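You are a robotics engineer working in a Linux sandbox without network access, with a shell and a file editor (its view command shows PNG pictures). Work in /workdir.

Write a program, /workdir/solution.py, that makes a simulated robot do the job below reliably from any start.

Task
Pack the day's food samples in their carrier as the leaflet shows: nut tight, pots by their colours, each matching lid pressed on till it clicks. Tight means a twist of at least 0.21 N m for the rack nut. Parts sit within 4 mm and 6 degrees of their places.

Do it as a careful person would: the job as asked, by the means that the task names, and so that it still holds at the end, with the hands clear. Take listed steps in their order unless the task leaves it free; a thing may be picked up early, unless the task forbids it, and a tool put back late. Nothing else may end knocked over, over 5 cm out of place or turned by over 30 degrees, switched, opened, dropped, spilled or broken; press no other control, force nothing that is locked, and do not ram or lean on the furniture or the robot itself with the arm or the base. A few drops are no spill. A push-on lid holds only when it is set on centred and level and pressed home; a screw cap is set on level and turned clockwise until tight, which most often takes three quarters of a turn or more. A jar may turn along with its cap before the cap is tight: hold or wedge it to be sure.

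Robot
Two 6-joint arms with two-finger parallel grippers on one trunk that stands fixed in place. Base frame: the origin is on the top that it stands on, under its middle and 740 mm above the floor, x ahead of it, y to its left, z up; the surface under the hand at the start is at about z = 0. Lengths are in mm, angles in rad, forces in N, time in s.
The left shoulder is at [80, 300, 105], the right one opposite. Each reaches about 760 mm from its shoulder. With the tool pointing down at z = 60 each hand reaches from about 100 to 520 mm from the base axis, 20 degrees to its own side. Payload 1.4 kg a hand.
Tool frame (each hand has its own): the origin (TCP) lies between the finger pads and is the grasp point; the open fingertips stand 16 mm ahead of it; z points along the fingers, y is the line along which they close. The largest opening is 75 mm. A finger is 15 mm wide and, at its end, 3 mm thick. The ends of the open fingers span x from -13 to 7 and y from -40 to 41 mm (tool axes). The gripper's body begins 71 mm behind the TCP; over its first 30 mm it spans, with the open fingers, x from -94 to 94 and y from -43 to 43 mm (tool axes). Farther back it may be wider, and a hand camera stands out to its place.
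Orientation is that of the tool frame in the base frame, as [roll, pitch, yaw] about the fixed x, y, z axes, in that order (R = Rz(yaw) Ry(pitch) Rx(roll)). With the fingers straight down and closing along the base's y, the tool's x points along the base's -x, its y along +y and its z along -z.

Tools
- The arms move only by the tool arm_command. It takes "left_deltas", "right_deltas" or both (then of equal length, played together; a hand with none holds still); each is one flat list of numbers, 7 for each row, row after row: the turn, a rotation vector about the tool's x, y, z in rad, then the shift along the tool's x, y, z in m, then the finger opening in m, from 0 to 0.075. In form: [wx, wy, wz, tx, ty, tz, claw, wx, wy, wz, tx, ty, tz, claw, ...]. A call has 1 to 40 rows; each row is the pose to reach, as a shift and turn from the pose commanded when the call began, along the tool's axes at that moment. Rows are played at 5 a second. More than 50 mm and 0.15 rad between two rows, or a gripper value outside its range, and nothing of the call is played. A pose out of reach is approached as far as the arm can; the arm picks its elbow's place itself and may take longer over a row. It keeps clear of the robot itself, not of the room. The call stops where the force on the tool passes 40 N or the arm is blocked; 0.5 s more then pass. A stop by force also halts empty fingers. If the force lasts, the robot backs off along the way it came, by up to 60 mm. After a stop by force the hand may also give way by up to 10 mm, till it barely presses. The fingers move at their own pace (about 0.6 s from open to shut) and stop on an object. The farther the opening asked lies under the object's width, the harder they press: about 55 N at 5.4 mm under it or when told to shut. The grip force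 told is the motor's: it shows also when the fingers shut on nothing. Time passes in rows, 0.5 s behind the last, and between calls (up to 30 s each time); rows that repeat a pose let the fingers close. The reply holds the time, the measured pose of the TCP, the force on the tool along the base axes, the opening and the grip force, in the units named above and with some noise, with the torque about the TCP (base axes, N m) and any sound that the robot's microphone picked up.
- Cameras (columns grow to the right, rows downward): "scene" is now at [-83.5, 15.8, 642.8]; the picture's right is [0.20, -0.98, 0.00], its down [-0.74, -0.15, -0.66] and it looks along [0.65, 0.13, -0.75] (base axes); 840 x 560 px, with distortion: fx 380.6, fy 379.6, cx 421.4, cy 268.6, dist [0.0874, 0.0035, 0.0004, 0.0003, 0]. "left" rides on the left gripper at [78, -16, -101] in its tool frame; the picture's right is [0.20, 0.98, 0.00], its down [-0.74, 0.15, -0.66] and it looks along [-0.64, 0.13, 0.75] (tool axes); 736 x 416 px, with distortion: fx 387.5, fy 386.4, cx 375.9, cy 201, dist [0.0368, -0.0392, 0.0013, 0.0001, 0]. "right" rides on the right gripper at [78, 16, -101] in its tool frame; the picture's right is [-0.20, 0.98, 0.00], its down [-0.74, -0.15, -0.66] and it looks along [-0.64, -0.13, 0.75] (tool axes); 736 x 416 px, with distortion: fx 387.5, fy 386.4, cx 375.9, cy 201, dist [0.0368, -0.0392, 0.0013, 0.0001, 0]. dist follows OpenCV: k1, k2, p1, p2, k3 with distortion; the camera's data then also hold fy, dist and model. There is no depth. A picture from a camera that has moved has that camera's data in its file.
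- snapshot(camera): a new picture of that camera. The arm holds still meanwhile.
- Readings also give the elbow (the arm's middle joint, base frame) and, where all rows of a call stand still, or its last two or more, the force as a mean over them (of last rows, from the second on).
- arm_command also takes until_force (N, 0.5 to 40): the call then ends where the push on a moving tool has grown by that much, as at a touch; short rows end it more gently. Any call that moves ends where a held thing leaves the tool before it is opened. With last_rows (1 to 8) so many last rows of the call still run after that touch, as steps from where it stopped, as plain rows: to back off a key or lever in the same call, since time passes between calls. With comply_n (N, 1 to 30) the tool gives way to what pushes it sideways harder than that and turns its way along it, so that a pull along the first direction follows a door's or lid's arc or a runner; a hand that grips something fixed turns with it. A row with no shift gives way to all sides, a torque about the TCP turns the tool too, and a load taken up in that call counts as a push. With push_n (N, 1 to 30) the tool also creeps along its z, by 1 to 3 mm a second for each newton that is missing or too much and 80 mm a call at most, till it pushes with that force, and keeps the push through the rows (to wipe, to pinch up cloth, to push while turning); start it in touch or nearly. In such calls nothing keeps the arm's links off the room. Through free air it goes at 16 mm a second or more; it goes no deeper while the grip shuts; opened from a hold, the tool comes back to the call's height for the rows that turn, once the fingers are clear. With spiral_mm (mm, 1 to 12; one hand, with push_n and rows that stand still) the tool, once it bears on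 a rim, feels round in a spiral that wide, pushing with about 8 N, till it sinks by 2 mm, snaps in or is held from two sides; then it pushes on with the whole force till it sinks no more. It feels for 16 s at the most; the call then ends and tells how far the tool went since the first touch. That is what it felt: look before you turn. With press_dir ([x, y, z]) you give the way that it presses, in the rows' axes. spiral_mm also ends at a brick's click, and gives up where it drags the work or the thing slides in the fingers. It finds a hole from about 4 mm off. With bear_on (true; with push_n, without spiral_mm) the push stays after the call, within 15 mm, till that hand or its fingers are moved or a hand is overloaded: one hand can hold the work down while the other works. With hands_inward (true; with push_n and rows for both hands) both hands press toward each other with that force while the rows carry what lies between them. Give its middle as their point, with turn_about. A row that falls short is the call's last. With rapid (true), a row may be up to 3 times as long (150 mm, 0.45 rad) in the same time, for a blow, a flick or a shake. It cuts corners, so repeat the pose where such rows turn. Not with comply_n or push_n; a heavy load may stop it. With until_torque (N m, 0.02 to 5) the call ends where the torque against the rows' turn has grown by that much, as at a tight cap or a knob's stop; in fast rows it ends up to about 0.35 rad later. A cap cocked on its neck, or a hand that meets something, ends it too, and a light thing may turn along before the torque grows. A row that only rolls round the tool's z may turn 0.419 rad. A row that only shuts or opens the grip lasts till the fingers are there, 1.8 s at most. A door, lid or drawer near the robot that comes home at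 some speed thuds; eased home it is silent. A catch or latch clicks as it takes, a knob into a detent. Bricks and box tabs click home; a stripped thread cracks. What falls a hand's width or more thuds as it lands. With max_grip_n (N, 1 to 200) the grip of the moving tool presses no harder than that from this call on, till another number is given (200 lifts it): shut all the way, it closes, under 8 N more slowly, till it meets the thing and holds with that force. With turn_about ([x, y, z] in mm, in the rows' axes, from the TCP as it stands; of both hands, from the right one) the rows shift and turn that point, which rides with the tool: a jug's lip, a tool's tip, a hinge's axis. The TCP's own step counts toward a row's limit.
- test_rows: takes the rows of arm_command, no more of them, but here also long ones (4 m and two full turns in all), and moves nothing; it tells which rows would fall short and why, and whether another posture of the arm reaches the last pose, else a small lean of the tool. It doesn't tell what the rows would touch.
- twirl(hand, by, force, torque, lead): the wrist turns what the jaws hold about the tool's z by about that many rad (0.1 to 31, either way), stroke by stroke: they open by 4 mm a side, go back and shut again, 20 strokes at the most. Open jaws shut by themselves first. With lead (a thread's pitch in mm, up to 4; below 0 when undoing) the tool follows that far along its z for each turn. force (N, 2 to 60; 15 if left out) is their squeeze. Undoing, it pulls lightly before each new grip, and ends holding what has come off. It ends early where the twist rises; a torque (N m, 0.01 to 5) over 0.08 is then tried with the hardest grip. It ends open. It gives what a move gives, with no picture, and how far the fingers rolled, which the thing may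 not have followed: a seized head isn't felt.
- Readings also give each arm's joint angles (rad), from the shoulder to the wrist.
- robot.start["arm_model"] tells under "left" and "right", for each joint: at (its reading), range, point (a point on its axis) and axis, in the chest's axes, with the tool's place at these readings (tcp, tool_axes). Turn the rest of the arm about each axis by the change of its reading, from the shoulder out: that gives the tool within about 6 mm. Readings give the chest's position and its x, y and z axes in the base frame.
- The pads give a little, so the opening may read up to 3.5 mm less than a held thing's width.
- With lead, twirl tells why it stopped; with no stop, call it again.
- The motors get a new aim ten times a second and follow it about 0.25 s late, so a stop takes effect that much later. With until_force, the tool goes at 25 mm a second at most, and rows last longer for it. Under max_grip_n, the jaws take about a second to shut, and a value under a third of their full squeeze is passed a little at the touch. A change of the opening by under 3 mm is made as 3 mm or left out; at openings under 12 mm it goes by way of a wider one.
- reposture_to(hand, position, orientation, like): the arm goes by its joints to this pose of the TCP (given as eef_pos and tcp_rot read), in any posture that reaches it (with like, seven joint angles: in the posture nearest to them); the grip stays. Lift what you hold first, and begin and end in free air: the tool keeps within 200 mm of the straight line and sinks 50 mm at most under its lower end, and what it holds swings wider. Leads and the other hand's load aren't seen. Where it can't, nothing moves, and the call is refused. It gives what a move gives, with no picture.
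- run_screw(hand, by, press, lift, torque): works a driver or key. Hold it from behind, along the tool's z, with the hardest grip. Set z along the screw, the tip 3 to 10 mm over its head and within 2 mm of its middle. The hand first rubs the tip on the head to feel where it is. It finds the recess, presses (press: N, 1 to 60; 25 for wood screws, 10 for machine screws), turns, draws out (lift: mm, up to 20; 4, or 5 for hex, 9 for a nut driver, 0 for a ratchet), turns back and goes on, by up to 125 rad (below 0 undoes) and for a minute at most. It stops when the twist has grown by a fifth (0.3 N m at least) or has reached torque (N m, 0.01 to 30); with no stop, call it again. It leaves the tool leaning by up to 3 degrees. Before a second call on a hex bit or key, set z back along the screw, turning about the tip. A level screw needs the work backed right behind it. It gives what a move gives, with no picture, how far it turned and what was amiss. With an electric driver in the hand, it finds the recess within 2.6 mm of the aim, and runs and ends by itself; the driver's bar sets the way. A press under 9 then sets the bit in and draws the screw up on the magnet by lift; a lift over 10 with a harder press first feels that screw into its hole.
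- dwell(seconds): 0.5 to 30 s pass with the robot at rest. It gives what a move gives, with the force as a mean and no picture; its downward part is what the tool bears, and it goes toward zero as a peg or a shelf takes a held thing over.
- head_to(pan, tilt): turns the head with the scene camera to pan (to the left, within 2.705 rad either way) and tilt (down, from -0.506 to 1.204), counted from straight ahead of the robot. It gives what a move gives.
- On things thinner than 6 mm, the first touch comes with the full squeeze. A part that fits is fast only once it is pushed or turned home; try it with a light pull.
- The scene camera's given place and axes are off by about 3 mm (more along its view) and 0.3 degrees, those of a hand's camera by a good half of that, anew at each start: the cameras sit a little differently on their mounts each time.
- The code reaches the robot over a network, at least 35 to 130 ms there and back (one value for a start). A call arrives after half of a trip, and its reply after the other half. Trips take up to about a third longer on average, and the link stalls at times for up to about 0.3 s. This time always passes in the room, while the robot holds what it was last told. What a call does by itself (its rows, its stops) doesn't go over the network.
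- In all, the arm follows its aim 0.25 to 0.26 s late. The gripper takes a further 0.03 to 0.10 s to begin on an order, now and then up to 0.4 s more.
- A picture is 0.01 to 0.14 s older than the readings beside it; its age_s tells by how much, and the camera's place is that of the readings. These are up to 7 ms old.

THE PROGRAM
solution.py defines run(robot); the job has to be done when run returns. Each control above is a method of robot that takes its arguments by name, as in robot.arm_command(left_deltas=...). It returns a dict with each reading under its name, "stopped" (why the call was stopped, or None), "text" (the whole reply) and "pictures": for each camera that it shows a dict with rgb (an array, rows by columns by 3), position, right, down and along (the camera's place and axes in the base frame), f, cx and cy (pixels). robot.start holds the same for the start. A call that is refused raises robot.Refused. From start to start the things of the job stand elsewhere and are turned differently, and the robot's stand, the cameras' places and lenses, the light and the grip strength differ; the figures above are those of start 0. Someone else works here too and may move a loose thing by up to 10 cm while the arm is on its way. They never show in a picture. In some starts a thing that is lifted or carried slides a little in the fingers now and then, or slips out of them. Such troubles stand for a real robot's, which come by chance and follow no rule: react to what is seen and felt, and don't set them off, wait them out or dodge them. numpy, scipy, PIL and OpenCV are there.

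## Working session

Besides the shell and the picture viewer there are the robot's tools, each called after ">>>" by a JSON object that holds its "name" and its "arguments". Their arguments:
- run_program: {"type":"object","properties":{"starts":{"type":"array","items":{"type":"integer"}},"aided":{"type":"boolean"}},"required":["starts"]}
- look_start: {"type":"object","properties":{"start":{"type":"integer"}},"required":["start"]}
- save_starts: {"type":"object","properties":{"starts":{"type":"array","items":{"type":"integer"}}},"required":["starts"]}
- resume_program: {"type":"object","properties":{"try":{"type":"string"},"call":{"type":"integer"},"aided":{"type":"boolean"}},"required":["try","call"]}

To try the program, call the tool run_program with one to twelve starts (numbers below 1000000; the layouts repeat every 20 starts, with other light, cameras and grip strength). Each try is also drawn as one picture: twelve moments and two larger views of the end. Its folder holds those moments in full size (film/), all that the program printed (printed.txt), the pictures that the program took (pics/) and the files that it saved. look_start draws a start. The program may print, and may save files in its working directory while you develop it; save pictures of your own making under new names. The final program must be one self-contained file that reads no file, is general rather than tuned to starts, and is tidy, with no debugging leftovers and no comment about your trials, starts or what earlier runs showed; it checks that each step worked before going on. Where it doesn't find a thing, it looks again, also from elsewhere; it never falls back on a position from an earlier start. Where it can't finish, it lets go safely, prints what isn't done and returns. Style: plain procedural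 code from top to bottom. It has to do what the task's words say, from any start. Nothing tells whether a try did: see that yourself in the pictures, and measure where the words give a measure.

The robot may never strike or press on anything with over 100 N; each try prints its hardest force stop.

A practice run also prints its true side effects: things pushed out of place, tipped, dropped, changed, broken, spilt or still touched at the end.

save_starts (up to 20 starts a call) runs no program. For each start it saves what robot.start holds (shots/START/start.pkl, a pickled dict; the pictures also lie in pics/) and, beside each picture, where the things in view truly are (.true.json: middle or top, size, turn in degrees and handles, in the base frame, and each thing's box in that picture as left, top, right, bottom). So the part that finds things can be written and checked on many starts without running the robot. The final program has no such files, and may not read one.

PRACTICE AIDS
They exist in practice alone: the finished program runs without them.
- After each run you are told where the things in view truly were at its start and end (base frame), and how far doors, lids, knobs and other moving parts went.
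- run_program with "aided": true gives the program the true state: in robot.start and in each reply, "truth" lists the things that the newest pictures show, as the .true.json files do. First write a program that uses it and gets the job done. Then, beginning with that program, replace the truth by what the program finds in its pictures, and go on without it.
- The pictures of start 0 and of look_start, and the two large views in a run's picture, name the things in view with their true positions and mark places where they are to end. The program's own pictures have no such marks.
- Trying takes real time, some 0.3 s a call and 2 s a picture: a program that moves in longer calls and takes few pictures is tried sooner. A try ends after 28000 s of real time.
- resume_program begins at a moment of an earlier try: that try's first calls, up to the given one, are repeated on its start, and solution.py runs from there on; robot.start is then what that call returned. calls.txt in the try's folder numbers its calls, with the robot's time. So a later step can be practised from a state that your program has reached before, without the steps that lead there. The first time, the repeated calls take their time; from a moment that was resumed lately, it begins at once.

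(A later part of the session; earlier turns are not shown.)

```bash
cd /workdir; cat src/c_filter.py src/d_vision.py
```

```text
# ------------------------------------------------------------------------------------- kinematics

JOINT_AXES = np.array([(0, 0, 1), (0, 1, 0), (0, 1, 0), (0, 1, 0), (1, 0, 0), (0, 0, 1)], float)
# How far each joint trails its command through friction.
LAGS = np.array([6.5, 17, 14, 12, 13, 13]) * 1e-3
# How hard each joint pulls toward its command, in N m a rad.
STIFFNESS = np.array([80, 80, 80, 10, 10, 10])
LINK_MASSES = np.array([0, .7, 1.2, .9, .4, .8, .3])


def chain(arm, q):
    """The poses of the six joints and of the tool, in the frame of the arm's foot."""
    steps = pose(arm.links, np.vstack([JOINT_AXES * np.asarray(q)[:, None], (0, 0, 0)]))
    return np.array(list(itertools.accumulate(steps, np.matmul)))


def joints_for(arm, T):
    """The joint angles that put the tool at T (in the frame of the arm's foot); NaN if out of reach."""
    upper, fore, wrist = arm.links[2:5, 2]
    R = T[..., :3, :3]
    x, y, z = np.moveaxis(T[..., :3, 3] - R @ arm.links[6], -1, 0)
    swing = np.arctan2(y, x)
    cos, sin = np.cos(swing)[..., None], np.sin(swing)[..., None]
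    ahead, across = cos * R[..., 0, :] + sin * R[..., 1, :], cos * R[..., 1, :] - sin * R[..., 0, :]
    pitch = np.arctan2(ahead[..., 2], R[..., 2, 2]) % (2 * np.pi)
    out = np.hypot(x, y) - arm.links[1, 0] - wrist * np.sin(pitch)
    high = z - arm.links[1, 2] - wrist * np.cos(pitch)
    bend = (out ** 2 + high ** 2 - upper ** 2 - fore ** 2) / (2 * upper * fore)
    elbow = np.arccos(np.where(np.abs(bend) < 1, bend, np.nan))
    shoulder = np.arctan2(out, high) - np.arctan2(fore * np.sin(elbow), upper + fore * np.cos(elbow))
    return np.stack([swing, shoulder, elbow, pitch - shoulder - elbow, -np.arcsin(across[..., 2]),
                     np.arctan2(across[..., 0], across[..., 1])], -1)


def joint_twists(links):
    """How each joint moves what it carries, as twists in the frame that the links are given in."""
    axes = np.einsum('jab,jb->ja', links[:6, :3, :3], JOINT_AXES)
    return np.vstack([np.cross(links[:6, :3, 3], axes).T, axes.T])


def weight_torques(arm, q, masses):
    """The torques (N m) on the joints from masses (kg) at the joints and at the tool."""
    links = chain(arm, q)
    places, axes = links[:, :3, 3], joint_twists(links)[3:].T
    moments = np.cross(places[None] - places[:6, None], -9.8e-3 * UP) * masses[:, None]
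    return np.einsum('jmk,jk,jm->j', moments, axes, np.triu(np.ones((6, 7))))


def error_terms(arm, q, play):
    """How the true joint angles differ from those read: by an offset, play in the gears, bending and drift."""
    return np.hstack([np.eye(6), np.diag(play), np.diag(weight_torques(arm, q, LINK_MASSES)), np.eye(6)])


# ----------------------------------------------------------------------------------------- filter

DRIFT = 1.2e-3


def add_unknowns(sigmas):
    first = len(world.cov)
    world.cov = block_diag(world.cov, np.diag(np.square(sigmas)))
    return slice(first, len(world.cov))


def spread(mm, degrees):
    """Standard deviations of a twist; each part is one number, or three for x, y and z."""
    return np.r_[np.broadcast_to(mm, 3), np.broadcast_to(degrees, 3) * DEG]


def add_frame(kind, parent, T, sigmas, **more):
    """A frame whose pose on its parent is unknown by a twist of the given spread."""
    frame = Record(kind=kind, parent=parent, T=T, columns=add_unknowns(sigmas), **more)
    world.frames.append(frame)
    return frame


def locate(frame):
    """A frame's pose in the room, and the twist by which each unknown moves it."""
    if frame is None:
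        return np.eye(4), np.zeros((6, len(world.cov)))
    T, slopes = locate(frame.parent)
    if frame.kind == 'hand':
        terms = error_terms(frame, frame.q, frame.play)
        links = T @ chain(frame, frame.q + terms @ frame.errors)
        slopes[:, frame.columns] += joint_twists(links) @ terms
        return links[6], slopes
    T = T @ frame.T
    slopes[:, frame.columns] += adjoint(T)
    return T, slopes


def where(frame):
    return locate(frame)[0]


def relate(frame, viewer):
    """A frame's pose in another, and the twist in its own axes by which each unknown moves it there."""
    (T, slopes), (V, viewer_slopes) = locate(frame), locate(viewer)
    return inv(V) @ T, adjoint(inv(T)) @ (slopes - viewer_slopes)


def correct(frame, viewer, T, information, pull=np.zeros(6)):
    """Take in a measured pose T of a frame in another, with the information and the rest of pull about T."""
    taken = np.zeros(len(world.cov))
    for _ in range(3):
        now, H = relate(frame, viewer)
        gain = world.cov @ H.T @ inv(np.eye(6) + information @ H @ world.cov @ H.T)
        total = gain @ (pull + information @ (H @ taken - twist_of(inv(T) @ now)))
        for other in world.frames:
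            other.T = other.T @ nudge((total - taken)[other.columns])
        for arm in world.arms:
            arm.errors += (total - taken)[arm.columns]
        taken = total
    cov = world.cov - gain @ information @ H @ world.cov
    world.cov = (cov + cov.T) / 2


def assume(frame, parent, T, sigmas):
    """Take in that a frame is at T on another, within the given spread."""
    correct(frame, parent, T, np.diag(1 / np.square(sigmas)))


def loosen(frame, sigmas):
    """Allow that a frame has moved by about this much."""
    world.cov[frame.columns, frame.columns] += np.diag(np.square(sigmas))


def attach(thing, parent):
    """From now on the thing moves with this parent: a hand, another thing, or None for the room."""
    thing.T, H = relate(thing, parent)
    change = np.eye(len(world.cov))
    change[thing.columns] = H
    world.cov = change @ world.cov @ change.T
    thing.parent = parent


def note_joints(arm, q):
    """Take in new joint readings; the farther the arm has gone, the more of its drift is new."""
    kept = np.exp(-norm(q - arm.q) / .6 - np.abs(q - arm.q) / .3)
    drift = slice(arm.columns.stop - 6, arm.columns.stop)
    arm.errors[-6:] *= kept
    world.cov[drift] *= kept[:, None]
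    world.cov[:, drift] *= kept
    world.cov[drift, drift] += np.diag(DRIFT ** 2 * (1 - kept ** 2))
    arm.q = q


def read_pose(reply, name):
    return pose(reply[name + '_eef_pos'], Rotation.from_euler('xyz', reply[name + '_tcp_rot']).as_rotvec())


def camera_pose(picture):
    return pose_of(picture['position'], np.transpose([picture['right'], picture['down'], picture['along']]))


def add_arm(start, name):
    """An arm's record: its build from the robot's own model, its unknown errors and its camera."""
    model = {key: np.array(value, float) for key, value in start['arm_model'][name].items()}
    used = np.ptp(model['range'], axis=1) > 0
    points, axes = model['point'][used] + start['chest position'], model['axis'][used]
    tool = pose_of(model['tcp'] + start['chest position'], model['tool_axes'].T)
    wrist = points[5] + axes[5] * ((points[4] - points[5]) @ axes[5])
    foot = pose(points[0] * (1, 1, 0))
    links = np.array([(0, 0, 0), (norm((points[1] - points[0])[:2]), 0, points[1, 2]),
                      UP * norm(points[2] - points[1]), UP * norm(points[3] - points[2]),
                      UP * norm(wrist - points[3]), (0, 0, 0), -apply(inv(tool), [wrist])[0]])
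    arm = Record(kind='hand', name=name, foot=foot, links=links, errors=np.zeros(24), play=np.zeros(6),
                 parent=add_frame('foot', None, foot, spread((5, 5, 3), (.8, .8, 2))), held=None,
                 width=start[name + '_width'], opening=75.0, side=np.sign(foot[1, 3]))
    arm.columns = add_unknowns(np.r_[np.full(6, 3 * DEG), np.full(6, 1.5e-3), np.full(6, 1.5e-3), np.full(6, DRIFT)])
    arm.errors[6:12] = -1.5e-3
    home = joints_for(arm, inv(foot) @ tool)
    signs = np.sign(np.sum(joint_twists(chain(arm, home))[3:].T * axes, 1))
    arm.limits = np.sort(home[:, None] + signs[:, None] * (model['range'][used] - model['at'][used, None]), 1)
    arm.q = joints_for(arm, inv(foot) @ read_pose(start, name))
    arm.command = arm.q.copy()
    arm.mount = inv(read_pose(start, name)) @ camera_pose(start['pictures'][name])
    arm.camera = add_frame('camera', arm, arm.mount, spread((1.5, 1.5, 2), .2), name=name)
    arm.fingers = add_frame('fingers', arm, np.eye(4), np.zeros(6), name='fingers', colour=None)
    arm.trim, arm.tracked = np.array([0, -6e-3, -2e-3, 0, 0, 0]), False
    arm.solids = [drum(46, -20, length + 30) for length in links[2:5, 2]]
    return arm


def add_thing(kind, name, colour=None):
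    thing = add_frame(kind, None, np.eye(4), np.zeros(6), name=name, colour=colour, found=False, not_at=[],
                      clicked=False, tight=False)
    world.things.append(thing)
    return thing


def set_up(robot):
    vars(world).clear()
    vars(world).update(robot=robot, cov=np.zeros((0, 0)), frames=[], things=[], vacated=[], failures=[], snaps=0,
                       random=np.random.default_rng(0))
    world.left, world.right = world.arms = [add_arm(robot.start, name) for name in ('left', 'right')]
    world.head = add_frame('head', None, camera_pose(robot.start['pictures']['scene']), np.zeros(6))
    world.scene = add_frame('camera', world.head, np.eye(4), spread((2.5, 2.5, 4), .3), name='scene')
    world.carrier, world.rack = add_thing('carrier', 'carrier'), add_thing('rack', 'rack')
    world.packs = [add_thing('pack', f'cold pack {number}') for number in (1, 2)]
    world.lids = {colour: add_thing('lid', f'{colour} lid', colour) for colour in CORNERS}
    world.pots = {colour: add_thing('pot', f'{colour} pot', colour) for colour in CORNERS}
    world.nut, world.tray = add_thing('nut', 'nut'), add_thing('tray', 'pot tray')


# ----------------------------------------------------------------------------------------- seeing

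# How much of its outline and hues a thing has to show to count as found at a new place.
CLEAR_MERIT = {'tray': .85, 'carrier': .6, 'pack': .6, 'rack': .6, 'nut': .6, 'pot': .52, 'lid': .72}


def bodies(skip=()):
    """All that is known to take up room, as pairs of a pose and the solids in its frame."""
    return [(where(thing), SOLIDS[thing.kind]) for thing in world.things
            if thing.found and not any(thing is other for other in skip)]


def arm_bodies(arm):
    links = where(arm.parent) @ chain(arm, arm.q + error_terms(arm, arm.q, arm.play) @ arm.errors)
    fingers = [links[6] @ np.diag([1, side, 1, 1]) @ pose((0, arm.width / 2, 0)) for side in (-1, 1)]
    return ([(T, FINGER_SOLIDS) for T in fingers] + [(links[6], HAND_SOLIDS)]
            + [(T, [part]) for T, part in zip(links[1:4], arm.solids)])


def hidden(points, eye, blockers, margin):
    """Which points lie behind one of the bodies, as seen from eye."""
    behind = np.zeros(len(points), bool)
    for T, solids in blockers:
        local = np.c_[np.vstack([points, eye]), np.ones(len(points) + 1)] @ inv(T).T
        for part in solids:
            outside = local @ part.planes.T - margin
            here, there = outside[:-1], outside[-1]
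            if there.max() > 0:
                fall = here - there
                crossing = here / np.where(np.abs(fall) < 1e-9, 1e-9, fall)
                enters = np.where(fall >= 0, crossing, 0).max(1)
                behind |= np.maximum(enters, 0) < np.where(fall < 0, crossing, 1).min(1)
    return behind


def develop(camera, picture):
    """A picture made ready for matching."""
    image = cv2.GaussianBlur(np.float32(picture['rgb']), (0, 0), .7)
    soft = cv2.GaussianBlur(image, (0, 0), 1)
    chroma = soft @ np.exp(2j * np.pi * np.arange(3) / 3) / (soft.mean(2) + 8)
    slopes = np.stack([cv2.Sobel(image, -1, *order, scale=1 / 8) for order in ((1, 0), (0, 1))], -1)
    return Record(camera=camera, lens=picture, image=image, chroma=chroma, slopes=slopes, maps={},
                  arms=[body for arm in world.arms for body in arm_bodies(arm)])


def project(view, points):
    """Pixels of points given in the camera's frame; those behind the camera land far outside."""
    lens = view.lens
    depth = np.maximum(points[..., 2], 1)
    x, y = points[..., 0] / depth, points[..., 1] / depth
    k1, k2, p1, p2, k3 = lens.get('dist', np.zeros(5))
    r = np.minimum(x * x + y * y, 2.5)
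    gain = 1 + r * (k1 + r * (k2 + r * k3))
    return np.stack([lens['cx'] + lens['f'] * (x * gain + 2 * p1 * x * y + p2 * (r + 2 * x * x)),
                     lens['cy'] + lens.get('fy', lens['f']) * (y * gain + p1 * (r + 2 * y * y) + 2 * p2 * x * y)], -1)


def project_edges(view, T, edges):
    """Pixels and outward normals of an outline, for one pose in the camera's frame or for many."""
    pixels = project(view, apply(T, edges[:, :3]))
    along = unit(project(view, apply(T, edges[:, :3] + .3 * edges[:, 3:6])) - pixels)
    return pixels, np.stack([along[..., 1], -along[..., 0]], -1)


def pixel_slopes(view, T, points):
    """How the pixels of points move with a twist of their frame."""
    small = np.diag(spread(.1, .05))
    moved = project(view, apply(T @ nudge(small), points)) - project(view, apply(T, points))
    return np.moveaxis(moved, 0, -1) / np.diag(small)


def look_up(picture, pixels):
    column = np.clip(pixels[..., 0] + .5, 0, picture.shape[1] - 1).astype(int)
    return picture[np.clip(pixels[..., 1] + .5, 0, picture.shape[0] - 1).astype(int), column]


def in_sight(view, thing, T, points):
    """Which points of a thing at T in the camera's frame show in the picture."""
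    eye = where(view.camera)
    local = apply(T, points)
    pixels = project(view, local)
    seen = (local[:, 2] > 20) & np.all((pixels > 4) & (pixels < np.subtract(view.image.shape[1::-1], 5)), 1)
    if thing.kind in SOLIDS:
        for blockers, margin in ((view.arms, 1.5), (bodies([thing]), 1), ([(eye @ T, SOLIDS[thing.kind])], -1.2)):
            seen[seen] = ~hidden(apply(eye, local[seen]), eye[:3, 3], blockers, margin)
    return seen


def visible_outline(view, thing, T):
    """The edges of a thing that should show, and their share of all that face the camera."""
    edges = outline(thing, inv(T)[:3, 3])
    seen = in_sight(view, thing, T, edges[:, :3])
    return edges[seen], seen.mean()


def edge_map(view, step, blur):
    """Strength and direction of one kind of colour step in each pixel, as complex numbers, spread out."""
    if (step, blur) not in view.maps:
        if (step, 0) not in view.maps:
            slope = view.slopes[..., 0] + 1j * view.slopes[..., 1]
            if STEP_NAMES[step] == 'any':
                sharp = (slope ** 2).sum(2) / ((np.abs(slope) ** 2).sum(2) + 50)
            else:
                slope = -slope @ STEP_WEIGHTS[step]
                sharp = slope / np.sqrt(np.abs(slope) ** 2 + 25)
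            sharp[[0, -1]] = sharp[:, [0, -1]] = 0
            view.maps[step, 0] = np.float32(np.dstack([sharp.real, sharp.imag]))
        view.maps[step, blur] = cv2.GaussianBlur(view.maps[step, 0], (0, 0), blur).view(np.complex64)[..., 0]
    return view.maps[step, blur]


def edge_scores(view, poses, edges, blur):
    """How well an outline lies on the picture's edges at each of many poses, to within about blur pixels."""
    pixels, normals = project_edges(view, poses, edges)
    facing = normals[..., 0] - 1j * normals[..., 1]
    blur = 2 ** (round(2 * np.log2(np.clip(blur, .7, 16))) / 2)
    total = np.zeros(len(poses))
    for step in np.unique(edges[:, 9]).astype(int):
        some = edges[:, 9] == step
        power = 2 if STEP_NAMES[step] == 'any' else 1
        total += (look_up(edge_map(view, step, blur), pixels[:, some]) * facing[:, some] ** power).real.sum(1)
    return total / len(edges)


def hue_matches(view, T, points, hues):
    chroma = look_up(view.chroma, project(view, apply(T, points)))
    return (np.abs(chroma) > .13) & (np.abs(wrap(np.angle(chroma) - hues)) < np.where(hues == HUES['food'], .65, .4))


def nearest_edges(view, pixels, normals, steps, reach):
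    """For each pixel, how far along its normal the best edge within reach lies, and whether there is one."""
    offsets = np.arange(-reach - 1, reach + 1.1, .5)
    along = normals[:, None, ::-1] * (1, -1)
    line_pixels = pixels[:, None] + offsets[:, None] * normals[:, None]
    profile = np.mean([cv2.remap(view.image, np.float32(line_pixels + side * along), None, cv2.INTER_LINEAR,
                                 borderMode=cv2.BORDER_REPLICATE) for side in (-1, 0, 1)], 0)
    change = profile[:, :-2] - profile[:, 2:]
    weights = STEP_WEIGHTS[steps.astype(int)]
    strength = np.where(weights.any(1)[:, None], np.einsum('nsk,nk->ns', change, weights), norm(change, axis=2))
    before, here, after, offsets = strength[:, :-2], strength[:, 1:-1], strength[:, 2:], offsets[2:-2]
    merit = np.sqrt(np.maximum(here, 0)) * np.exp(-(offsets / reach) ** 2)
    merit *= (here >= before) & (here > after) & (here > 4)
    best = np.arange(len(pixels)), merit.argmax(1)
    shift = .25 * (before - after)[best] / np.minimum((before - 2 * here + after)[best], -1e-6)
    return offsets[best[1]] + np.clip(shift, -.5, .5), merit[best] > 0


def rough_scores(view, poses, edges, spots, blur):
    """How well a thing's outline and hues agree with the picture at each of many poses."""
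    scores = blur * edge_scores(view, poses, edges[::len(edges) // 90 + 1], blur)
    return scores + .5 * hue_matches(view, poses, *spots).mean(1) if len(spots[1]) else scores


def pixel_scatter(view, T, points, cov):
    slopes = pixel_slopes(view, T, points)
    return np.sqrt(np.einsum('nak,kl,nal->', slopes, cov, slopes) / len(points) / 2)


def visible_patches(view, thing, T):
    points, hues = patches(thing, inv(T)[:3, 3])
    seen = in_sight(view, thing, T, points)
    return points[seen], hues[seen]


def rough_twist(view, thing, T, edges, cov):
    """The twist within cov that lays an outline best on the picture, by ever narrower random draws."""
    scatter = pixel_scatter(view, T, edges[:, :3], cov)
    values, vectors = np.linalg.eigh(cov)
    root = vectors * np.sqrt(np.maximum(values, 0))
    best, size, spots = np.zeros((1, 6)), 1.2, visible_patches(view, thing, T)
    while size * scatter > 1.5:
        count = int(np.clip(8 * (size * scatter) ** 2, 300, 6000))
        draws = np.vstack([best, best[np.arange(count) % len(best)] + size * world.random.normal(size=(count, 6))])
        scores = rough_scores(view, T @ nudge(draws @ root.T), edges, spots, np.clip(size * scatter / 5, 1, 8))
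        best = draws[np.argsort(-scores * np.exp(-np.sum(draws ** 2, 1) / 120))[:10]]
        size *= .4
    return root @ best[0]


def match(view, thing, T, cov):
    """Fit a thing's outline to a picture, near the pose T in the camera's frame; None if too little shows."""
    edges, share = visible_outline(view, thing, T)
    if len(edges) < 14:
        return None
    twist = rough_twist(view, thing, T, edges, cov)
    for turn, reach in enumerate((4, 3, 3, 2, 2, 2)):
        at = T @ nudge(twist)
        if turn % 3 == 0:
            edges, share = visible_outline(view, thing, at)
        if len(edges) < 14:
            return None
        pixels, normals = project_edges(view, at, edges)
        misses, exists = nearest_edges(view, pixels, normals, edges[:, 9], reach)
        slopes = np.einsum('na,nak->nk', normals, pixel_slopes(view, at, edges[:, :3]))
        weights = exists / (1 + (misses / (.3 * reach)) ** 2) ** (1 if reach > 2 else 2)
        weights *= 4 * min(1, 16 / max(weights.sum(), 1))
        information, pull = (slopes.T * weights) @ slopes, (slopes.T * weights) @ misses
        twist = np.linalg.solve(np.eye(6) + cov @ information, cov @ (pull + information @ twist))
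    points, hues = visible_patches(view, thing, at)
    right = hue_matches(view, at, points, hues)
    coloured = min([right[hues == hue].mean() for hue in set(hues) if np.sum(hues == hue) > 2] + [.5])
    merit = np.mean(exists & (np.abs(misses) < .9)) * (.5 + coloured)
    return Record(T=at, twist=twist, information=information, pull=pull, share=share, merit=merit)


def likely_poses(view, thing, middle, radius):
    """The few upright poses in the room, within radius of a point, where a picture most suggests a thing."""
    eye = where(view.camera)
    pitch = 7 if thing.kind in SYMMETRY else 3
    places = np.mgrid[90:600:pitch, -500:500:pitch, 0:1].reshape(3, -1).T + UP * REST_HEIGHT[thing.kind]
    places = places[norm(places[:, :2] - middle[:2], axis=1) < radius]
    pixels = project(view, apply(inv(eye), places))
    places = places[np.all((pixels > 0) & (pixels < view.image.shape[1::-1]), 1)]
    if not len(places):
        return []
    sight = eye[:3, 3] - places
    if thing.kind in SYMMETRY:
        yaws = np.arange(0, SYMMETRY[thing.kind], (2 if thing.kind == 'tray' else 6) * DEG)[:, None]
        local_eye = np.array([1, 1, 5e3])
    else:
        yaws = [np.arctan2(sight[:, 1], sight[:, 0])]
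        local_eye = np.array([np.median(norm(sight[:, :2], axis=1)), 0, sight[0, 2]])
    edges, spots = outline(thing, local_eye), patches(thing, local_eye)
    blur = max(1, .45 * pitch * view.lens['f'] / np.median(norm(sight, axis=1)))
    poses, scores = [], []
    for yaw in yaws:
        some = pose(places, yaw[:, None] * UP)
        if len(spots[1]):
            some = some[hue_matches(view, inv(eye) @ some, *spots).mean(1) > .3]
        poses.append(some)
        scores.append(rough_scores(view, inv(eye) @ some, edges, spots, blur))
    poses = np.concatenate(poses)[np.argsort(-np.concatenate(scores))[:4000]]
    for other in world.things:
        beside = other.kind == thing.kind or other.parent is None and 'tray' not in (thing.kind, other.kind)
        if other.found and other is not thing and beside:
            apart = norm(poses[:, :2, 3] - where(other)[:2, 3], axis=1)
            poses = poses[apart > .75 * (HALF_WIDTH[thing.kind] + HALF_WIDTH[other.kind])]
    for place in thing.not_at:
        poses = poses[norm(poses[:, :2, 3] - place, axis=1) > 12]
    best = []
    while len(poses) and len(best) < 6:
        best.append(poses[0])
        poses = poses[norm(poses[:, :2, 3] - poses[0, :2, 3], axis=1) > 14]
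    return best


def search(view, thing, middle=(0, 0), radius=1e3, lift=2.5):
    """Look for a thing whose place isn't known, within about lift of its usual height; take it in if it shows clearly."""
    attach(thing, None)
    sigmas, last, fits = spread((3, 3, 1 + lift), (1, 1, 3)), thing.T, []
    for T in likely_poses(view, thing, middle, radius):
        thing.T = T  # what stands on it goes along, and hides the right parts of it
        fits.append(match(view, thing, inv(where(view.camera)) @ T, np.diag(sigmas ** 2)))
    thing.T = last
    fits = [fit for fit in fits if fit and fit.share > .45 and fit.merit > CLEAR_MERIT[thing.kind]
            and (thing.kind != 'pot' or band_shows(inv(fit.T)[:3, 3]))]
    if fits:
        fit = max(fits, key=lambda fit: fit.merit * fit.share ** .3)
        seen_at = where(view.camera) @ fit.T
        thing.found = True
        thing.T = pose((*seen_at[:2, 3], REST_HEIGHT[thing.kind]), UP * yaw_of(seen_at))
        world.cov[thing.columns] = world.cov[:, thing.columns] = 0
        loosen(thing, spread((20, 20, lift), (.6 * lift, .6 * lift, 10)))
        correct(thing, view.camera, fit.T, fit.information, fit.pull)
    return bool(fits)


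def agrees(thing, fit):
    return fit is not None and fit.share > .2 and fit.merit > (.5 if thing.kind in ('pot', 'nut') else .6)


def follow(view, thing):
    """Correct the filter from how a thing shows near its known place: True, False if it isn't there, None if hidden."""
    T, H = relate(thing, view.camera)
    cov = H @ world.cov @ H.T
    edges, share = visible_outline(view, thing, T)
    if share < .25 or len(edges) < 14:
        return None
    if thing.kind not in ('carrier', 'fingers') and pixel_scatter(view, T, edges[:, :3], cov) > 20:
        return None
    fit = match(view, thing, T, cov + np.diag(spread(.4, .2) ** 2))
    if (not agrees(thing, fit) or fit.merit < .75) and thing.kind != 'fingers':
        wider = match(view, thing, T, cov + np.diag(spread((5, 5, 3), (3, 3, 4)) ** 2))
        if agrees(thing, wider) and (fit is None or wider.merit > fit.merit + .08):
            fit = wider
    if not agrees(thing, fit):
        return False
    surprise = fit.twist @ np.linalg.solve(np.eye(6) + fit.information @ cov, fit.information @ fit.twist)
    if surprise > 30 and thing.kind != 'fingers':
        world.cov[thing.columns, thing.columns] += np.outer(fit.twist, fit.twist) + np.diag(spread(.3, .1) ** 2)
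    correct(thing, view.camera, fit.T, fit.information, fit.pull)
    return True


def look(camera):
    """Take a picture and correct the filter from all known things in it; view.shows tells which were there."""
    view = develop(camera, world.robot.snapshot(camera=camera.name)['pictures'][camera.name])
    if camera is not world.scene and camera.parent.held is None and camera.parent.width > 70:
        follow(view, camera.parent.fingers)
    view.shows = {}
    for thing in world.things:
        if thing.found:
            view.shows[thing.name] = follow(view, thing)
            view.arms = [body for arm in world.arms for body in arm_bodies(arm)]
    return view
```

```bash
cd /workdir; cat src/e_move.py
```

```text
# ----------------------------------------------------------------------------------------- moving

# Where a descent begins, beside its line: so the joints that it doesn't use always come from one side.
SIDESTEP = np.array([.015, -.03, 0, 0, .03, .03])
RUN_UP = 24.0


def tool_pose(point, heading, lean):
    """The tool at a point with its camera behind it as seen along heading, and its tips leaning that way."""
    heading, lean = np.asarray(heading, float)[..., None], np.asarray(lean, float)[..., None]
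    return pose(point, heading * UP) @ pose(turn=(np.pi - lean) * (0, 1, 0))


def heading_of(T):
    return np.arctan2(-T[..., 0, 1], T[..., 1, 1])


def ready_pose(arm, direction):
    """The tool held high and clear of the arm, in a direction from its foot."""
    return tool_pose(arm.foot[:3, 3] + 270 * spoke(direction) + 190 * UP, direction, .25)


def spoke(angle):
    return np.stack([np.cos(angle), np.sin(angle), np.zeros_like(angle)], -1)


def bearing(arm, point):
    """The direction and the distance of a point from the arm's foot."""
    x, y = point[:2] - arm.foot[:2, 3]
    return np.arctan2(y, x), np.hypot(x, y)


def raised(T, height):
    return pose(np.multiply.outer(height, UP)) @ T


def readings_for(arm, T):
    """The joint readings at which the tool truly is at T, or at each of several poses."""
    true = joints_for(arm, inv(where(arm.parent)) @ T)
    last = np.nan_to_num(true.reshape(-1, 6)[-1])
    return true - error_terms(arm, last, arm.play) @ arm.errors


def slack(arm, q):
    """The least distance of the joints from their limits; negative where they can't take these angles."""
    return np.nan_to_num(np.minimum(q - arm.limits[:, 0], arm.limits[:, 1] - q).min(-1), nan=-1)


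def within_reach(arm, poses):
    """Tool poses tipped outward as little as the joints need, and by how much; inf where no tipping helps."""
    tips = np.arange(0, 41, 2) * DEG
    axes = unit(np.cross(poses[:, :3, 3] - arm.foot[:3, 3], UP))
    tipped = pose(poses[:, None, :3, 3], axes[:, None] * tips[:, None])
    tipped[..., :3, :3] = tipped[..., :3, :3] @ poses[:, None, :3, :3]
    fits = slack(arm, readings_for(arm, tipped)) > .05
    first = fits.argmax(1)
    return tipped[np.arange(len(poses)), first], np.where(fits.any(1), tips[first], np.inf)


def joint_path(arm, poses):
    poses, tips = within_reach(arm, poses)
    if np.isinf(tips).any():
        raise Setback('out of reach')
    return readings_for(arm, poses)


def note_reply(reply):
    for arm in world.arms:
        note_joints(arm, joints_for(arm, inv(arm.foot) @ read_pose(reply, arm.name)))
        arm.width = reply[arm.name + '_width']
    world.snaps += 'snap' in str(reply.get('heard'))
    return reply


def in_steps(arm, q, waypoints, mm, rad):
    """Joint angles from q through the waypoints, so close that the tool moves at most mm and rad between two."""
    rows = []
    for goal in waypoints:
        tools = np.array([chain(arm, between)[6] for between in np.linspace(q, goal, 4)])
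        steps = twist_of(inv(tools[:-1]) @ tools[1:])
        count = 3 * max(norm(steps[:, :3], axis=1).max() / mm, norm(steps[:, 3:], axis=1).max() / rad)
        rows += list(np.linspace(q, goal, int(count) + 2)[1:])
        q = goal
    return rows


def rows_for(arm, commands, opening):
    """Joint commands as the robot takes them: rows of the tool's turn and shift from its commanded pose."""
    rows = twist_of(inv(chain(arm, arm.command)[6]) @ np.array([chain(arm, q)[6] for q in commands]))
    rows = np.c_[rows[:, 3:], rows[:, :3] / 1e3, np.full(len(rows), opening / 1e3)]
    return {arm.name + '_deltas': rows.ravel().tolist()}


def play(arm, commands, **options):
    """Play joint commands as rows of the tool's pose.  After a stop, the commanded pose is known only roughly."""
    commands = in_steps(arm, arm.command, np.clip(commands, *(arm.limits + (.005, -.005)).T), 47, .14)
    while True:
        some, commands = commands[:40], commands[40:]
        reply = note_reply(world.robot.arm_command(**rows_for(arm, some, arm.opening), **options))
        arm.command = some[-1]
        if reply['stopped'] or 'out of reach' in reply['text']:
            arm.command, arm.tracked = arm.q.copy(), False
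            raise Setback(reply['stopped'] or 'the arm fell short')
        if not commands:
            return reply


def take_command(arm, q):
    """Set the commanded pose outright, in free air, so that it is known again."""
    T = arm.foot @ chain(arm, q)[6]
    note_reply(world.robot.reposture_to(hand=arm.name, position=T[:3, 3].tolist(),
                                        orientation=Rotation.from_matrix(T[:3, :3]).as_euler('xyz').tolist()))
    arm.command, arm.tracked = q.copy(), True


def drive(arm, waypoints):
    """Go through joint waypoints, a row each at least, leading each joint by as much as friction makes it trail."""
    commands, way, anchor = [], np.zeros(6), arm.q
    for row in in_steps(arm, arm.q, waypoints, 35, .11):
        moves = np.abs(row - anchor) > 2.5e-3
        way, anchor = np.where(moves, np.sign(row - anchor), way), np.where(moves, row, anchor)
        commands.append(row + arm.trim + way * LAGS)
    arm.play = np.where(way == 0, arm.play, way)
    return play(arm, commands + [commands[-1]] * 2 + [waypoints[-1] + arm.trim])


def shift_up(arm, height):
    """Go straight up, or down."""
    drive(arm, joint_path(arm, raised(where(arm), np.linspace(0, height, int(abs(height) / 10) + 2)[1:])))


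def come_down(arm, T, clear, last):
    """Lower the tool steadily to the height last over T, from a run-up over the height where all is still clear.

    Small steps make the joints stick and jump, but such a descent comes out the same each time.
    """
    now, top = where(arm), clear + RUN_UP
    rise = raised(now, np.arange(10, T[2, 3] + top - now[2, 3], 10))
    heights = np.r_[top, np.linspace(top, last, int((top - last) / 4) + 2)]
    path = joint_path(arm, np.concatenate([rise, raised(T, heights)]))
    path[len(rise):] += np.clip((heights - top) / (.8 * RUN_UP) + 1, 0, 1)[:, None] * SIDESTEP
    drive(arm, path)
    return path[-1]


def rehearse(arm, aim, clear, last, tolerance, check):
    """Come down in free air and look, till the tool gets to where aim() wants it; learn from each miss."""
    for gain in (1, .8, .6, .5, .5):
        goal = come_down(arm, aim(), clear, last)
        arm.trim = np.clip(arm.trim + gain * np.clip(goal - arm.q, -.02, .02), -.04, .04)
        check()
        miss = where(arm)[:3, 3] - raised(aim(), last)[:3, 3]
        if norm(miss * (1, 1, .4)) < tolerance:
            return
    if norm(miss * (1, 1, .4)) > tolerance + 2.5:
        raise Setback('the hand keeps missing its aim')


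def press(arm, q, point, force):
    """From the joint angles q, press a point of the tool straight down, by bending each joint as far as that takes."""
    twists = joint_twists(where(arm.parent) @ chain(arm, q))
    bends = -force * 1e-3 * (twists[2] + np.cross(twists[3:].T, point)[:, 2]) / STIFFNESS
    return play(arm, [(arm.command + q + arm.trim + bends) / 2] + [q + arm.trim + bends] * 3)


def set_fingers(arm, opening, squeeze=200):
    arm.opening = opening
    play(arm, [arm.command] * 4, max_grip_n=squeeze)
```

```bash
cd /workdir; cat src/f_plan.py
```

```text
# --------------------------------------------------------------------------------------- planning

# How each kind is held.  tips: the fingertips' height over its foot; pad: how far behind the tips it is gripped;
# entry: how high over its seat it may first touch; give: how far it may be tipped there; sway: and on the way.
HOLDS = {
    'pack': Record(width=50.0, top=22, tips=8.5, pad=7.5, opening=68, squeeze=50, entry=40, give=8 * DEG, sway=30 * DEG),
    'rack': Record(width=21.8, top=41, tips=9.5, pad=14.5, opening=46, squeeze=60, entry=55, give=0, sway=20 * DEG),
    'nut': Record(width=27.5, top=14, tips=2.0, pad=6.0, opening=42, squeeze=40, entry=7, give=0, sway=30 * DEG),
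    'pot': Record(width=45.5, top=66, tips=35.5, pad=14.5, opening=62, squeeze=25, entry=23, give=4 * DEG, sway=12 * DEG),
    'lid': Record(width=50.1, top=12, tips=1.5, pad=5.5, opening=64, squeeze=30, entry=7, give=0, sway=30 * DEG),
}
# The table as a map of heights: its corner, the size of a cell, and the margins kept round things, with the cost of each.
MAP_CORNER, MAP_CELL, MAP_SHAPE = np.array([-200, -760]), 2, (480, 760)
MARGINS, MARGIN_COSTS = (2, 5, 8, 12), np.array([10, 3, 1, .3])
GOOD_COST, HOPELESS_COST = 6, 45
# Farther from its foot than this, an arm is too soft to press well.
PRESSING_REACH = 500


def map_cells(points):
    return np.clip(np.rint((points[..., :2] - MAP_CORNER) / MAP_CELL), 0, np.subtract(MAP_SHAPE, 1)).astype(np.int32)


def paint(heights, corners, height):
    cv2.fillConvexPoly(heights, cv2.convexHull(np.ascontiguousarray(map_cells(corners)[:, ::-1])), float(height))


def height_map(some_bodies):
    heights = np.zeros(MAP_SHAPE, np.float32)
    parts = [apply(T, part.corners) for T, solids in some_bodies for part in solids]
    for corners in sorted(parts, key=lambda corners: corners[:, 2].max()):
        paint(heights, corners, corners[:, 2].max())
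    return heights


def map_surroundings():
    """Heights to keep above outside the job's own things: baskets beside them, the leaflet behind them."""
    corners = np.vstack([apply(T, part.corners) for T, solids in bodies() for part in solids])
    outside = np.ones(MAP_SHAPE, np.uint8)
    paint(outside, np.vstack([corners] + [arm.foot[:3, 3] for arm in world.arms]), 0)
    beside = np.clip(4 * (MAP_CELL * cv2.distanceTransform(outside, cv2.DIST_L2, 3) - 12), 0, 105)
    behind = 6 * (MAP_CORNER[0] + MAP_CELL * np.arange(MAP_SHAPE[0]) - corners[:, 0].max() - 15)
    return np.float32(np.maximum(beside, behind[:, None]))


def other_arm(arm):
    return world.right if arm is world.left else world.left


def terrain(arm, skip=()):
    """Maps of heights for a hand to keep above: things with each margin, surroundings, own shoulder, other posts."""
    things = height_map(bodies(skip))
    shoulder = height_map([(arm.foot, [drum(74, 0, 125), drum(56, 0, 165)])])
    posts = height_map([(np.eye(4), [drum(55, 0, 700)]), (other_arm(arm).foot, [drum(110, 0, 450)])])
    disks = [cv2.getStructuringElement(cv2.MORPH_ELLIPSE, (2 * round(margin / MAP_CELL) + 1,) * 2) for margin in MARGINS]
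    maps = [cv2.dilate(things, disk) + .3 * margin for disk, margin in zip(disks, MARGINS)]
    return np.dstack(maps + [world.surroundings, shoulder, posts])


def hand_points(opening, thing=None, T=None):
    """Points all over the hand, and over a thing that it holds at T, in the tool's frame."""
    finger = FINGER_SKIN + (0, opening / 2, 0)
    load = [apply(T, skin(SOLIDS[thing.kind]))] if thing else []
    return np.vstack([finger, finger * (1, -1, 1), HAND_SKIN[HAND_SKIN[:, 2] > -136]] + load)


def intrusion(maps, poses, points):
    """How far points, at each of several poses, reach down into each map."""
    points = apply(poses, points)
    cells = map_cells(points)
    depths = (maps[cells[..., 0], cells[..., 1]] - np.float32(points[..., 2:])).max(1)
    return Record(things=depths[:, :-3], around=depths[:, -3], room=depths[:, :-1].max(1), posts=depths[:, -1])


def arc(arm, start, goal, tuck):
    """Tool poses from start to goal round the arm's foot, drawn in by tuck, turning the way that the wrist can."""
    (a0, r0), (a1, r1) = bearing(arm, start[:3, 3]), bearing(arm, goal[:3, 3])
    turn = a1 - a0 + wrap(heading_of(goal) - a1) - wrap(heading_of(start) - a0)
    rest = twist_of(inv(start) @ pose(turn=-turn * UP) @ goal)[3:]
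    count = (abs(a1 - a0) * max(r0, r1) + abs(r1 - r0) + 2 * abs(tuck)) / 20 + (abs(turn) + norm(rest)) / .15
    share = np.linspace(0, 1, int(count) + 2)
    eased = (1 - np.cos(np.pi * share)) / 2
    reach = np.maximum(r0 + share * (r1 - r0) - tuck * np.sin(np.pi * share), min(r0, r1, 200))
    poses = pose(turn=np.outer(eased * turn, UP)) @ pose_of((0, 0, 0), start[:3, :3]) @ pose(turn=np.outer(eased, rest))
    poses[:, :3, 3] = arm.foot[:3, 3] + reach[:, None] * spoke(a0 + eased * (a1 - a0))
    poses[:, 2, 3] = start[2, 3] + share * (goal[2, 3] - start[2, 3])
    return poses


def route(arm, start, goal, points, maps):
    """The tool's way from start to goal: straight up, across above all that is near, straight down."""
    ways = []
    for tuck in (0, 45, 90):
        across = level = arc(arm, start, goal, tuck)
        for _ in range(3):
            depths = intrusion(maps, across, points)
            heights = across[:, 2, 3] + np.maximum(depths.room + 10, 0)
            heights = np.minimum(np.maximum.accumulate(np.r_[heights[1:], 0]).clip(heights[0]),
                                 np.maximum.accumulate(np.r_[0, heights[:-1]][::-1])[::-1].clip(heights[-1]))
            across, tips = within_reach(arm, raised(level, heights - level[:, 2, 3]))
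        up, down = (np.arange(0, height - end[2, 3], 12) for height, end in ((heights[0], start), (heights[-1], goal)))
        poses = np.concatenate([raised(start, up[1:]), across, raised(goal, down[::-1])])
        cost = 3 * tips.max() + heights.max() / 100 + tuck / 200 + np.sum(depths.posts > 0)
        ways.append(Record(poses=poses, tip=tips.max(), cost=cost))
    return min(ways, key=lambda way: way.cost)


def travel(arm, goal):
    """Take the hand, and what it holds, to a pose or as near to it as the joints allow."""
    points = hand_points(max(arm.opening, arm.width), arm.held, arm.held and arm.held.T)
    goal = within_reach(arm, goal[None])[0][0]
    drive(arm, joint_path(arm, route(arm, where(arm), goal, points, terrain(arm, [arm.held])).poses))
    if not arm.tracked:
        take_command(arm, arm.command)


def grasps(thing):
    """The ways to hold a thing, as poses of the tool in its frame, each with its cost; the best come first."""
    hold = HOLDS[thing.kind]
    shifts = np.arange(-54, 55, 6) if thing.kind == 'pack' else [0]
    headings = np.arange(0, 180, 15) * DEG if thing.kind == 'rack' else [0]
    ways = []
    for lean, shift, heading in itertools.product(np.arange(-30, 41, 5) * DEG, shifts, headings):
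        height = hold.tips + hold.pad * np.cos(lean) + 5.4 * abs(np.sin(lean))
        grasp = tool_pose((shift, 0, height), heading, lean) @ pose((0, 0, hold.pad - 16.5))
        ways.append((grasp, 3 * abs(lean) + abs(shift) / 60 + max(abs(shift) - 36, 0) / 8))
    return sorted(ways, key=lambda way: way[1])


def seat_on(parent, T):
    """A place for a thing: the pose T on another thing, or in the room."""
    return Record(parent=parent, T=T)


def place_of(seat):
    return where(seat.parent) @ seat.T


def on_pot(seat):
    return seat.parent is not None and seat.parent.kind == 'pot'


def turned(thing, place, grasp):
    """The tool's poses that hold a thing at a place, turned every way in which the thing is the same."""
    return place @ pose(turn=np.outer(np.arange(0, 2 * np.pi - .01, SYMMETRY.get(thing.kind, 15 * DEG)), UP)) @ grasp


def tool_for(thing, place, grasp, heading):
    """The one of those poses that comes nearest to a heading."""
    turn = heading - heading_of(place @ grasp)
    if thing.kind in SYMMETRY:
        turn -= wrap(turn, SYMMETRY[thing.kind])
    return place @ pose(turn=turn * UP) @ grasp


def pose_costs(arm, poses, clear, give, points, maps):
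    """How poorly each tool pose suits the joints and the room, from the height clear down; failures tell, too."""
    tips = [within_reach(arm, raised(poses, height))[1] for height in (0, clear, clear + RUN_UP)]
    q = np.nan_to_num(readings_for(arm, raised(poses, clear)))
    costs = np.where(tips[1] > give, np.inf, 30 * tips[0] + 15 * tips[1] + 8 * tips[2])
    costs += 6 * np.clip(.2 - slack(arm, q), 0, .2) + .3 * np.abs(q[:, 5]) + 3 * np.maximum(.3 - q[:, 2], 0)
    costs += max(bearing(arm, poses[0, :3, 3])[1] - 440, 0) / 60
    for failed in world.failures:
        costs += 3 * np.exp(-np.sum((twist_of(inv(failed) @ poses) / spread(20, 20)) ** 2, 1))
    some = np.isfinite(costs)
    depths = intrusion(maps, poses[some], points)
    costs[some] += (depths.things > 0) @ MARGIN_COSTS
    costs[some] += (3, .06, 1) @ np.maximum([depths.things[:, 0], depths.around, depths.posts], 0)
    return costs


def meets_itself(arm, T, opening):
    """Whether the robot would refuse to bring the tool down to T, or a little farther, for fear of meeting itself."""
    direction, distance = bearing(arm, T[:3, 3])
    if distance > 200:
        return False
    path = joint_path(arm, raised(T, [50, 25, -2]))
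    path += 1.5 * LAGS * np.sign(path[-1] - path[-2])
    rows = rows_for(arm, [readings_for(arm, ready_pose(arm, direction)), *path], opening)
    return 'fall short' in world.robot.test_rows(**rows)['text']


def cheapest(arm, poses, costs, limit, opening):
    """The two best poses that cost less than a limit, as pairs of the cost and the pose."""
    best = []
    for cost, T in zip(np.sort(costs), poses[np.argsort(costs)]):
        if cost < limit and (len(best) < 2 or cost < best[1][0]):
            best = sorted(best + [(cost + 12 * meets_itself(arm, T, opening), T)], key=lambda way: way[0])[:2]
    return best


def choose_plan(thing, seat):
    """The best arm, grasp and headings to take a thing to a seat; None if there is none."""
    hold, plans = HOLDS[thing.kind], []
    maps = {arm.name: terrain(arm, [thing]) for arm in world.arms}
    for (grasp, cost), arm, opening in itertools.product(grasps(thing), world.arms, (hold.opening, hold.width + 7)):
        cost += .25 * (hold.opening - opening)
        if on_pot(seat):
            cost += max(bearing(arm, place_of(seat)[:3, 3])[1] - PRESSING_REACH, 0) / 6
        limit = min([plan.cost + 1 for plan in plans] + [HOPELESS_COST]) - cost
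        if limit < 0 or bearing(arm, where(thing)[:3, 3])[1] > 620:
            continue
        points, picks, puts = hand_points(opening), turned(thing, where(thing), grasp), turned(thing, place_of(seat), grasp)
        pick_costs = pose_costs(arm, picks, hold.top - hold.tips + 6, 12 * DEG, points, maps[arm.name])
        if pick_costs.min() > limit:
            continue
        put_costs = pose_costs(arm, puts, hold.entry + 5, hold.give, points, maps[arm.name])
        for (pick_cost, pick), (put_cost, put) in itertools.product(
                cheapest(arm, picks, pick_costs, limit - put_costs.min(), opening),
                cheapest(arm, puts, put_costs, limit - pick_costs.min(), opening)):
            plans.append(Record(thing=thing, arm=arm, grasp=grasp, opening=opening, seat=seat, pick=pick, put=put,
                                cost=cost + pick_cost + put_cost))
    for plan in sorted(plans, key=lambda plan: plan.cost)[:20]:
        points = hand_points(hold.width, thing, inv(plan.grasp))
        plan.way = route(plan.arm, plan.pick, raised(plan.put, hold.entry + 5), points, maps[plan.arm.name])
        if plan.way.tip <= hold.sway and plan.cost < HOPELESS_COST:
            return plan
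    return None
```

```bash
cd /workdir; cat src/g_find.py
```

```text
# ---------------------------------------------------------------------------------------- finding

def park(arm):
    """Swing an arm aside, out of the head's view and the other arm's way."""
    goal = ready_pose(arm, arm.side)
    if norm(where(arm)[:3, 3] - goal[:3, 3]) > 60:
        travel(arm, goal)


def look_at(arm, point, turn=0.0):
    """A picture of a point with a hand's camera, from a safe height and a place clear of the surroundings."""
    direction, distance = bearing(arm, point)
    backs = np.minimum(np.arange(100, 281, 30), distance - 200)
    leans = np.maximum((backs - 100) / 300, -.3) + max(distance - 400, 0) / 500
    goals = tool_pose((*point[:2], 170) - np.outer(backs, spoke(direction + turn)), direction + turn, leans)
    goals, tips = within_reach(arm, goals)
    depths = intrusion(terrain(arm, [arm.held]), goals, hand_points(arm.opening))
    costs = np.max([depths.room + 10, depths.posts, np.zeros(len(goals))], 0) + 10 * tips
    if costs.min() < 60:
        travel(arm, goals[costs.argmin()])
    return look(arm.camera)


def take_stock(view, things):
    """Give up on those things that a picture shows not to be where they were taken to be, and look for them in it."""
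    for thing in things:
        thing.found &= view.shows.get(thing.name) is not False
    for thing in things:
        if not thing.found:
            search(view, thing, lift=.5)


def survey():
    """Raise the hands, find all things from the head, and learn each arm's errors from a few views of them."""
    for arm in world.arms:
        take_command(arm, joints_for(arm, inv(arm.foot) @ ready_pose(arm, 0.0)))
        drive(arm, [arm.command + (arm.side, 0, 0, 0, 0, 0)])
    for _ in range(2):
        view = look(world.scene)
        take_stock(view, world.things[:-1])
        if all(thing.found for thing in world.things[:-1]):
            break
    groups = ([world.rack, *world.packs], [*world.lids.values(), *world.pots.values(), world.nut], [world.carrier])
    places = [[where(thing)[:3, 3] for thing in group if thing.found] for group in groups]
    if not all(places):
        raise Setback('the parts are not in sight')
    middles = [np.mean(some, 0) for some in places]
    search(view, world.tray, middles[1], 70, lift=.5)
    world.surroundings = map_surroundings()
    for arm in world.arms:
        own = np.argmin([bearing(arm, middle)[1] for middle in middles[:2]])
        for number, turn in ((2, 0), (own, .6), (own, -.6), (2, .6), (2, -.6)):
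            view = look_at(arm, middles[number], turn)
            if number == own:
                take_stock(view, groups[own])
        park(arm)
    for thing in world.things[:-1]:
        if not thing.found:
            find(thing)
    if not world.tray.found:
        search(look(world.scene), world.tray, middles[1], 70, lift=.5)
    world.surroundings = map_surroundings()


def find(thing):
    """Look for a thing that has been lost: from the head, and then all over the table with the hands' cameras."""
    for arm in world.arms:
        park(arm)
    if search(look(world.scene), thing):
        return
    last = where(thing)[:3, 3]
    points = [np.array([x, y, 0.0]) for x in (190, 380) for y in (-300, -100, 100, 300)]
    for point in [last] * int(last[0] > 90) + sorted(points, key=lambda point: norm(point - last)):
        arm = min(world.arms, key=lambda arm: bearing(arm, point)[1])
        park(other_arm(arm))
        if any(search(look_at(arm, point, turn), thing) for turn in (.4, -.4)):
            return
    thing.not_at = []
    raise Setback(f'the {thing.name} is nowhere to be seen')


def lose(thing, why):
    """Give up on where a thing is, so that it is looked for anew."""
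    attach(thing, None)
    thing.found = False
    raise Setback(why)


def check_on(camera, thing):
    """Look whether a thing is still where it was taken to be, going by itself or by what stands on it."""
    before = where(thing)[:3, 3]
    view = look(camera)
    borne_out = any(view.shows.get(other.name) for other in world.things if other.parent is thing)
    if view.shows[thing.name] is False and not borne_out and not search(view, thing, before, 130):
        thing.not_at.append(before[:2])
        lose(thing, f'the {thing.name} has gone')
    if norm(where(thing)[:3, 3] - before) > 12:
        raise Setback(f'the {thing.name} has moved')


def see_where_it_stays(arm, thing):
    """Find a thing again that has just been let go, from other sides if need be."""
    if look(arm.camera).shows[thing.name]:
        return
    for turn in (0, .7, -.7):
        if look_at(arm, where(thing)[:3, 3], turn).shows[thing.name]:
            return
        loosen(thing, spread(4, 5))
    lose(thing, f'the {thing.name} did not stay')
```

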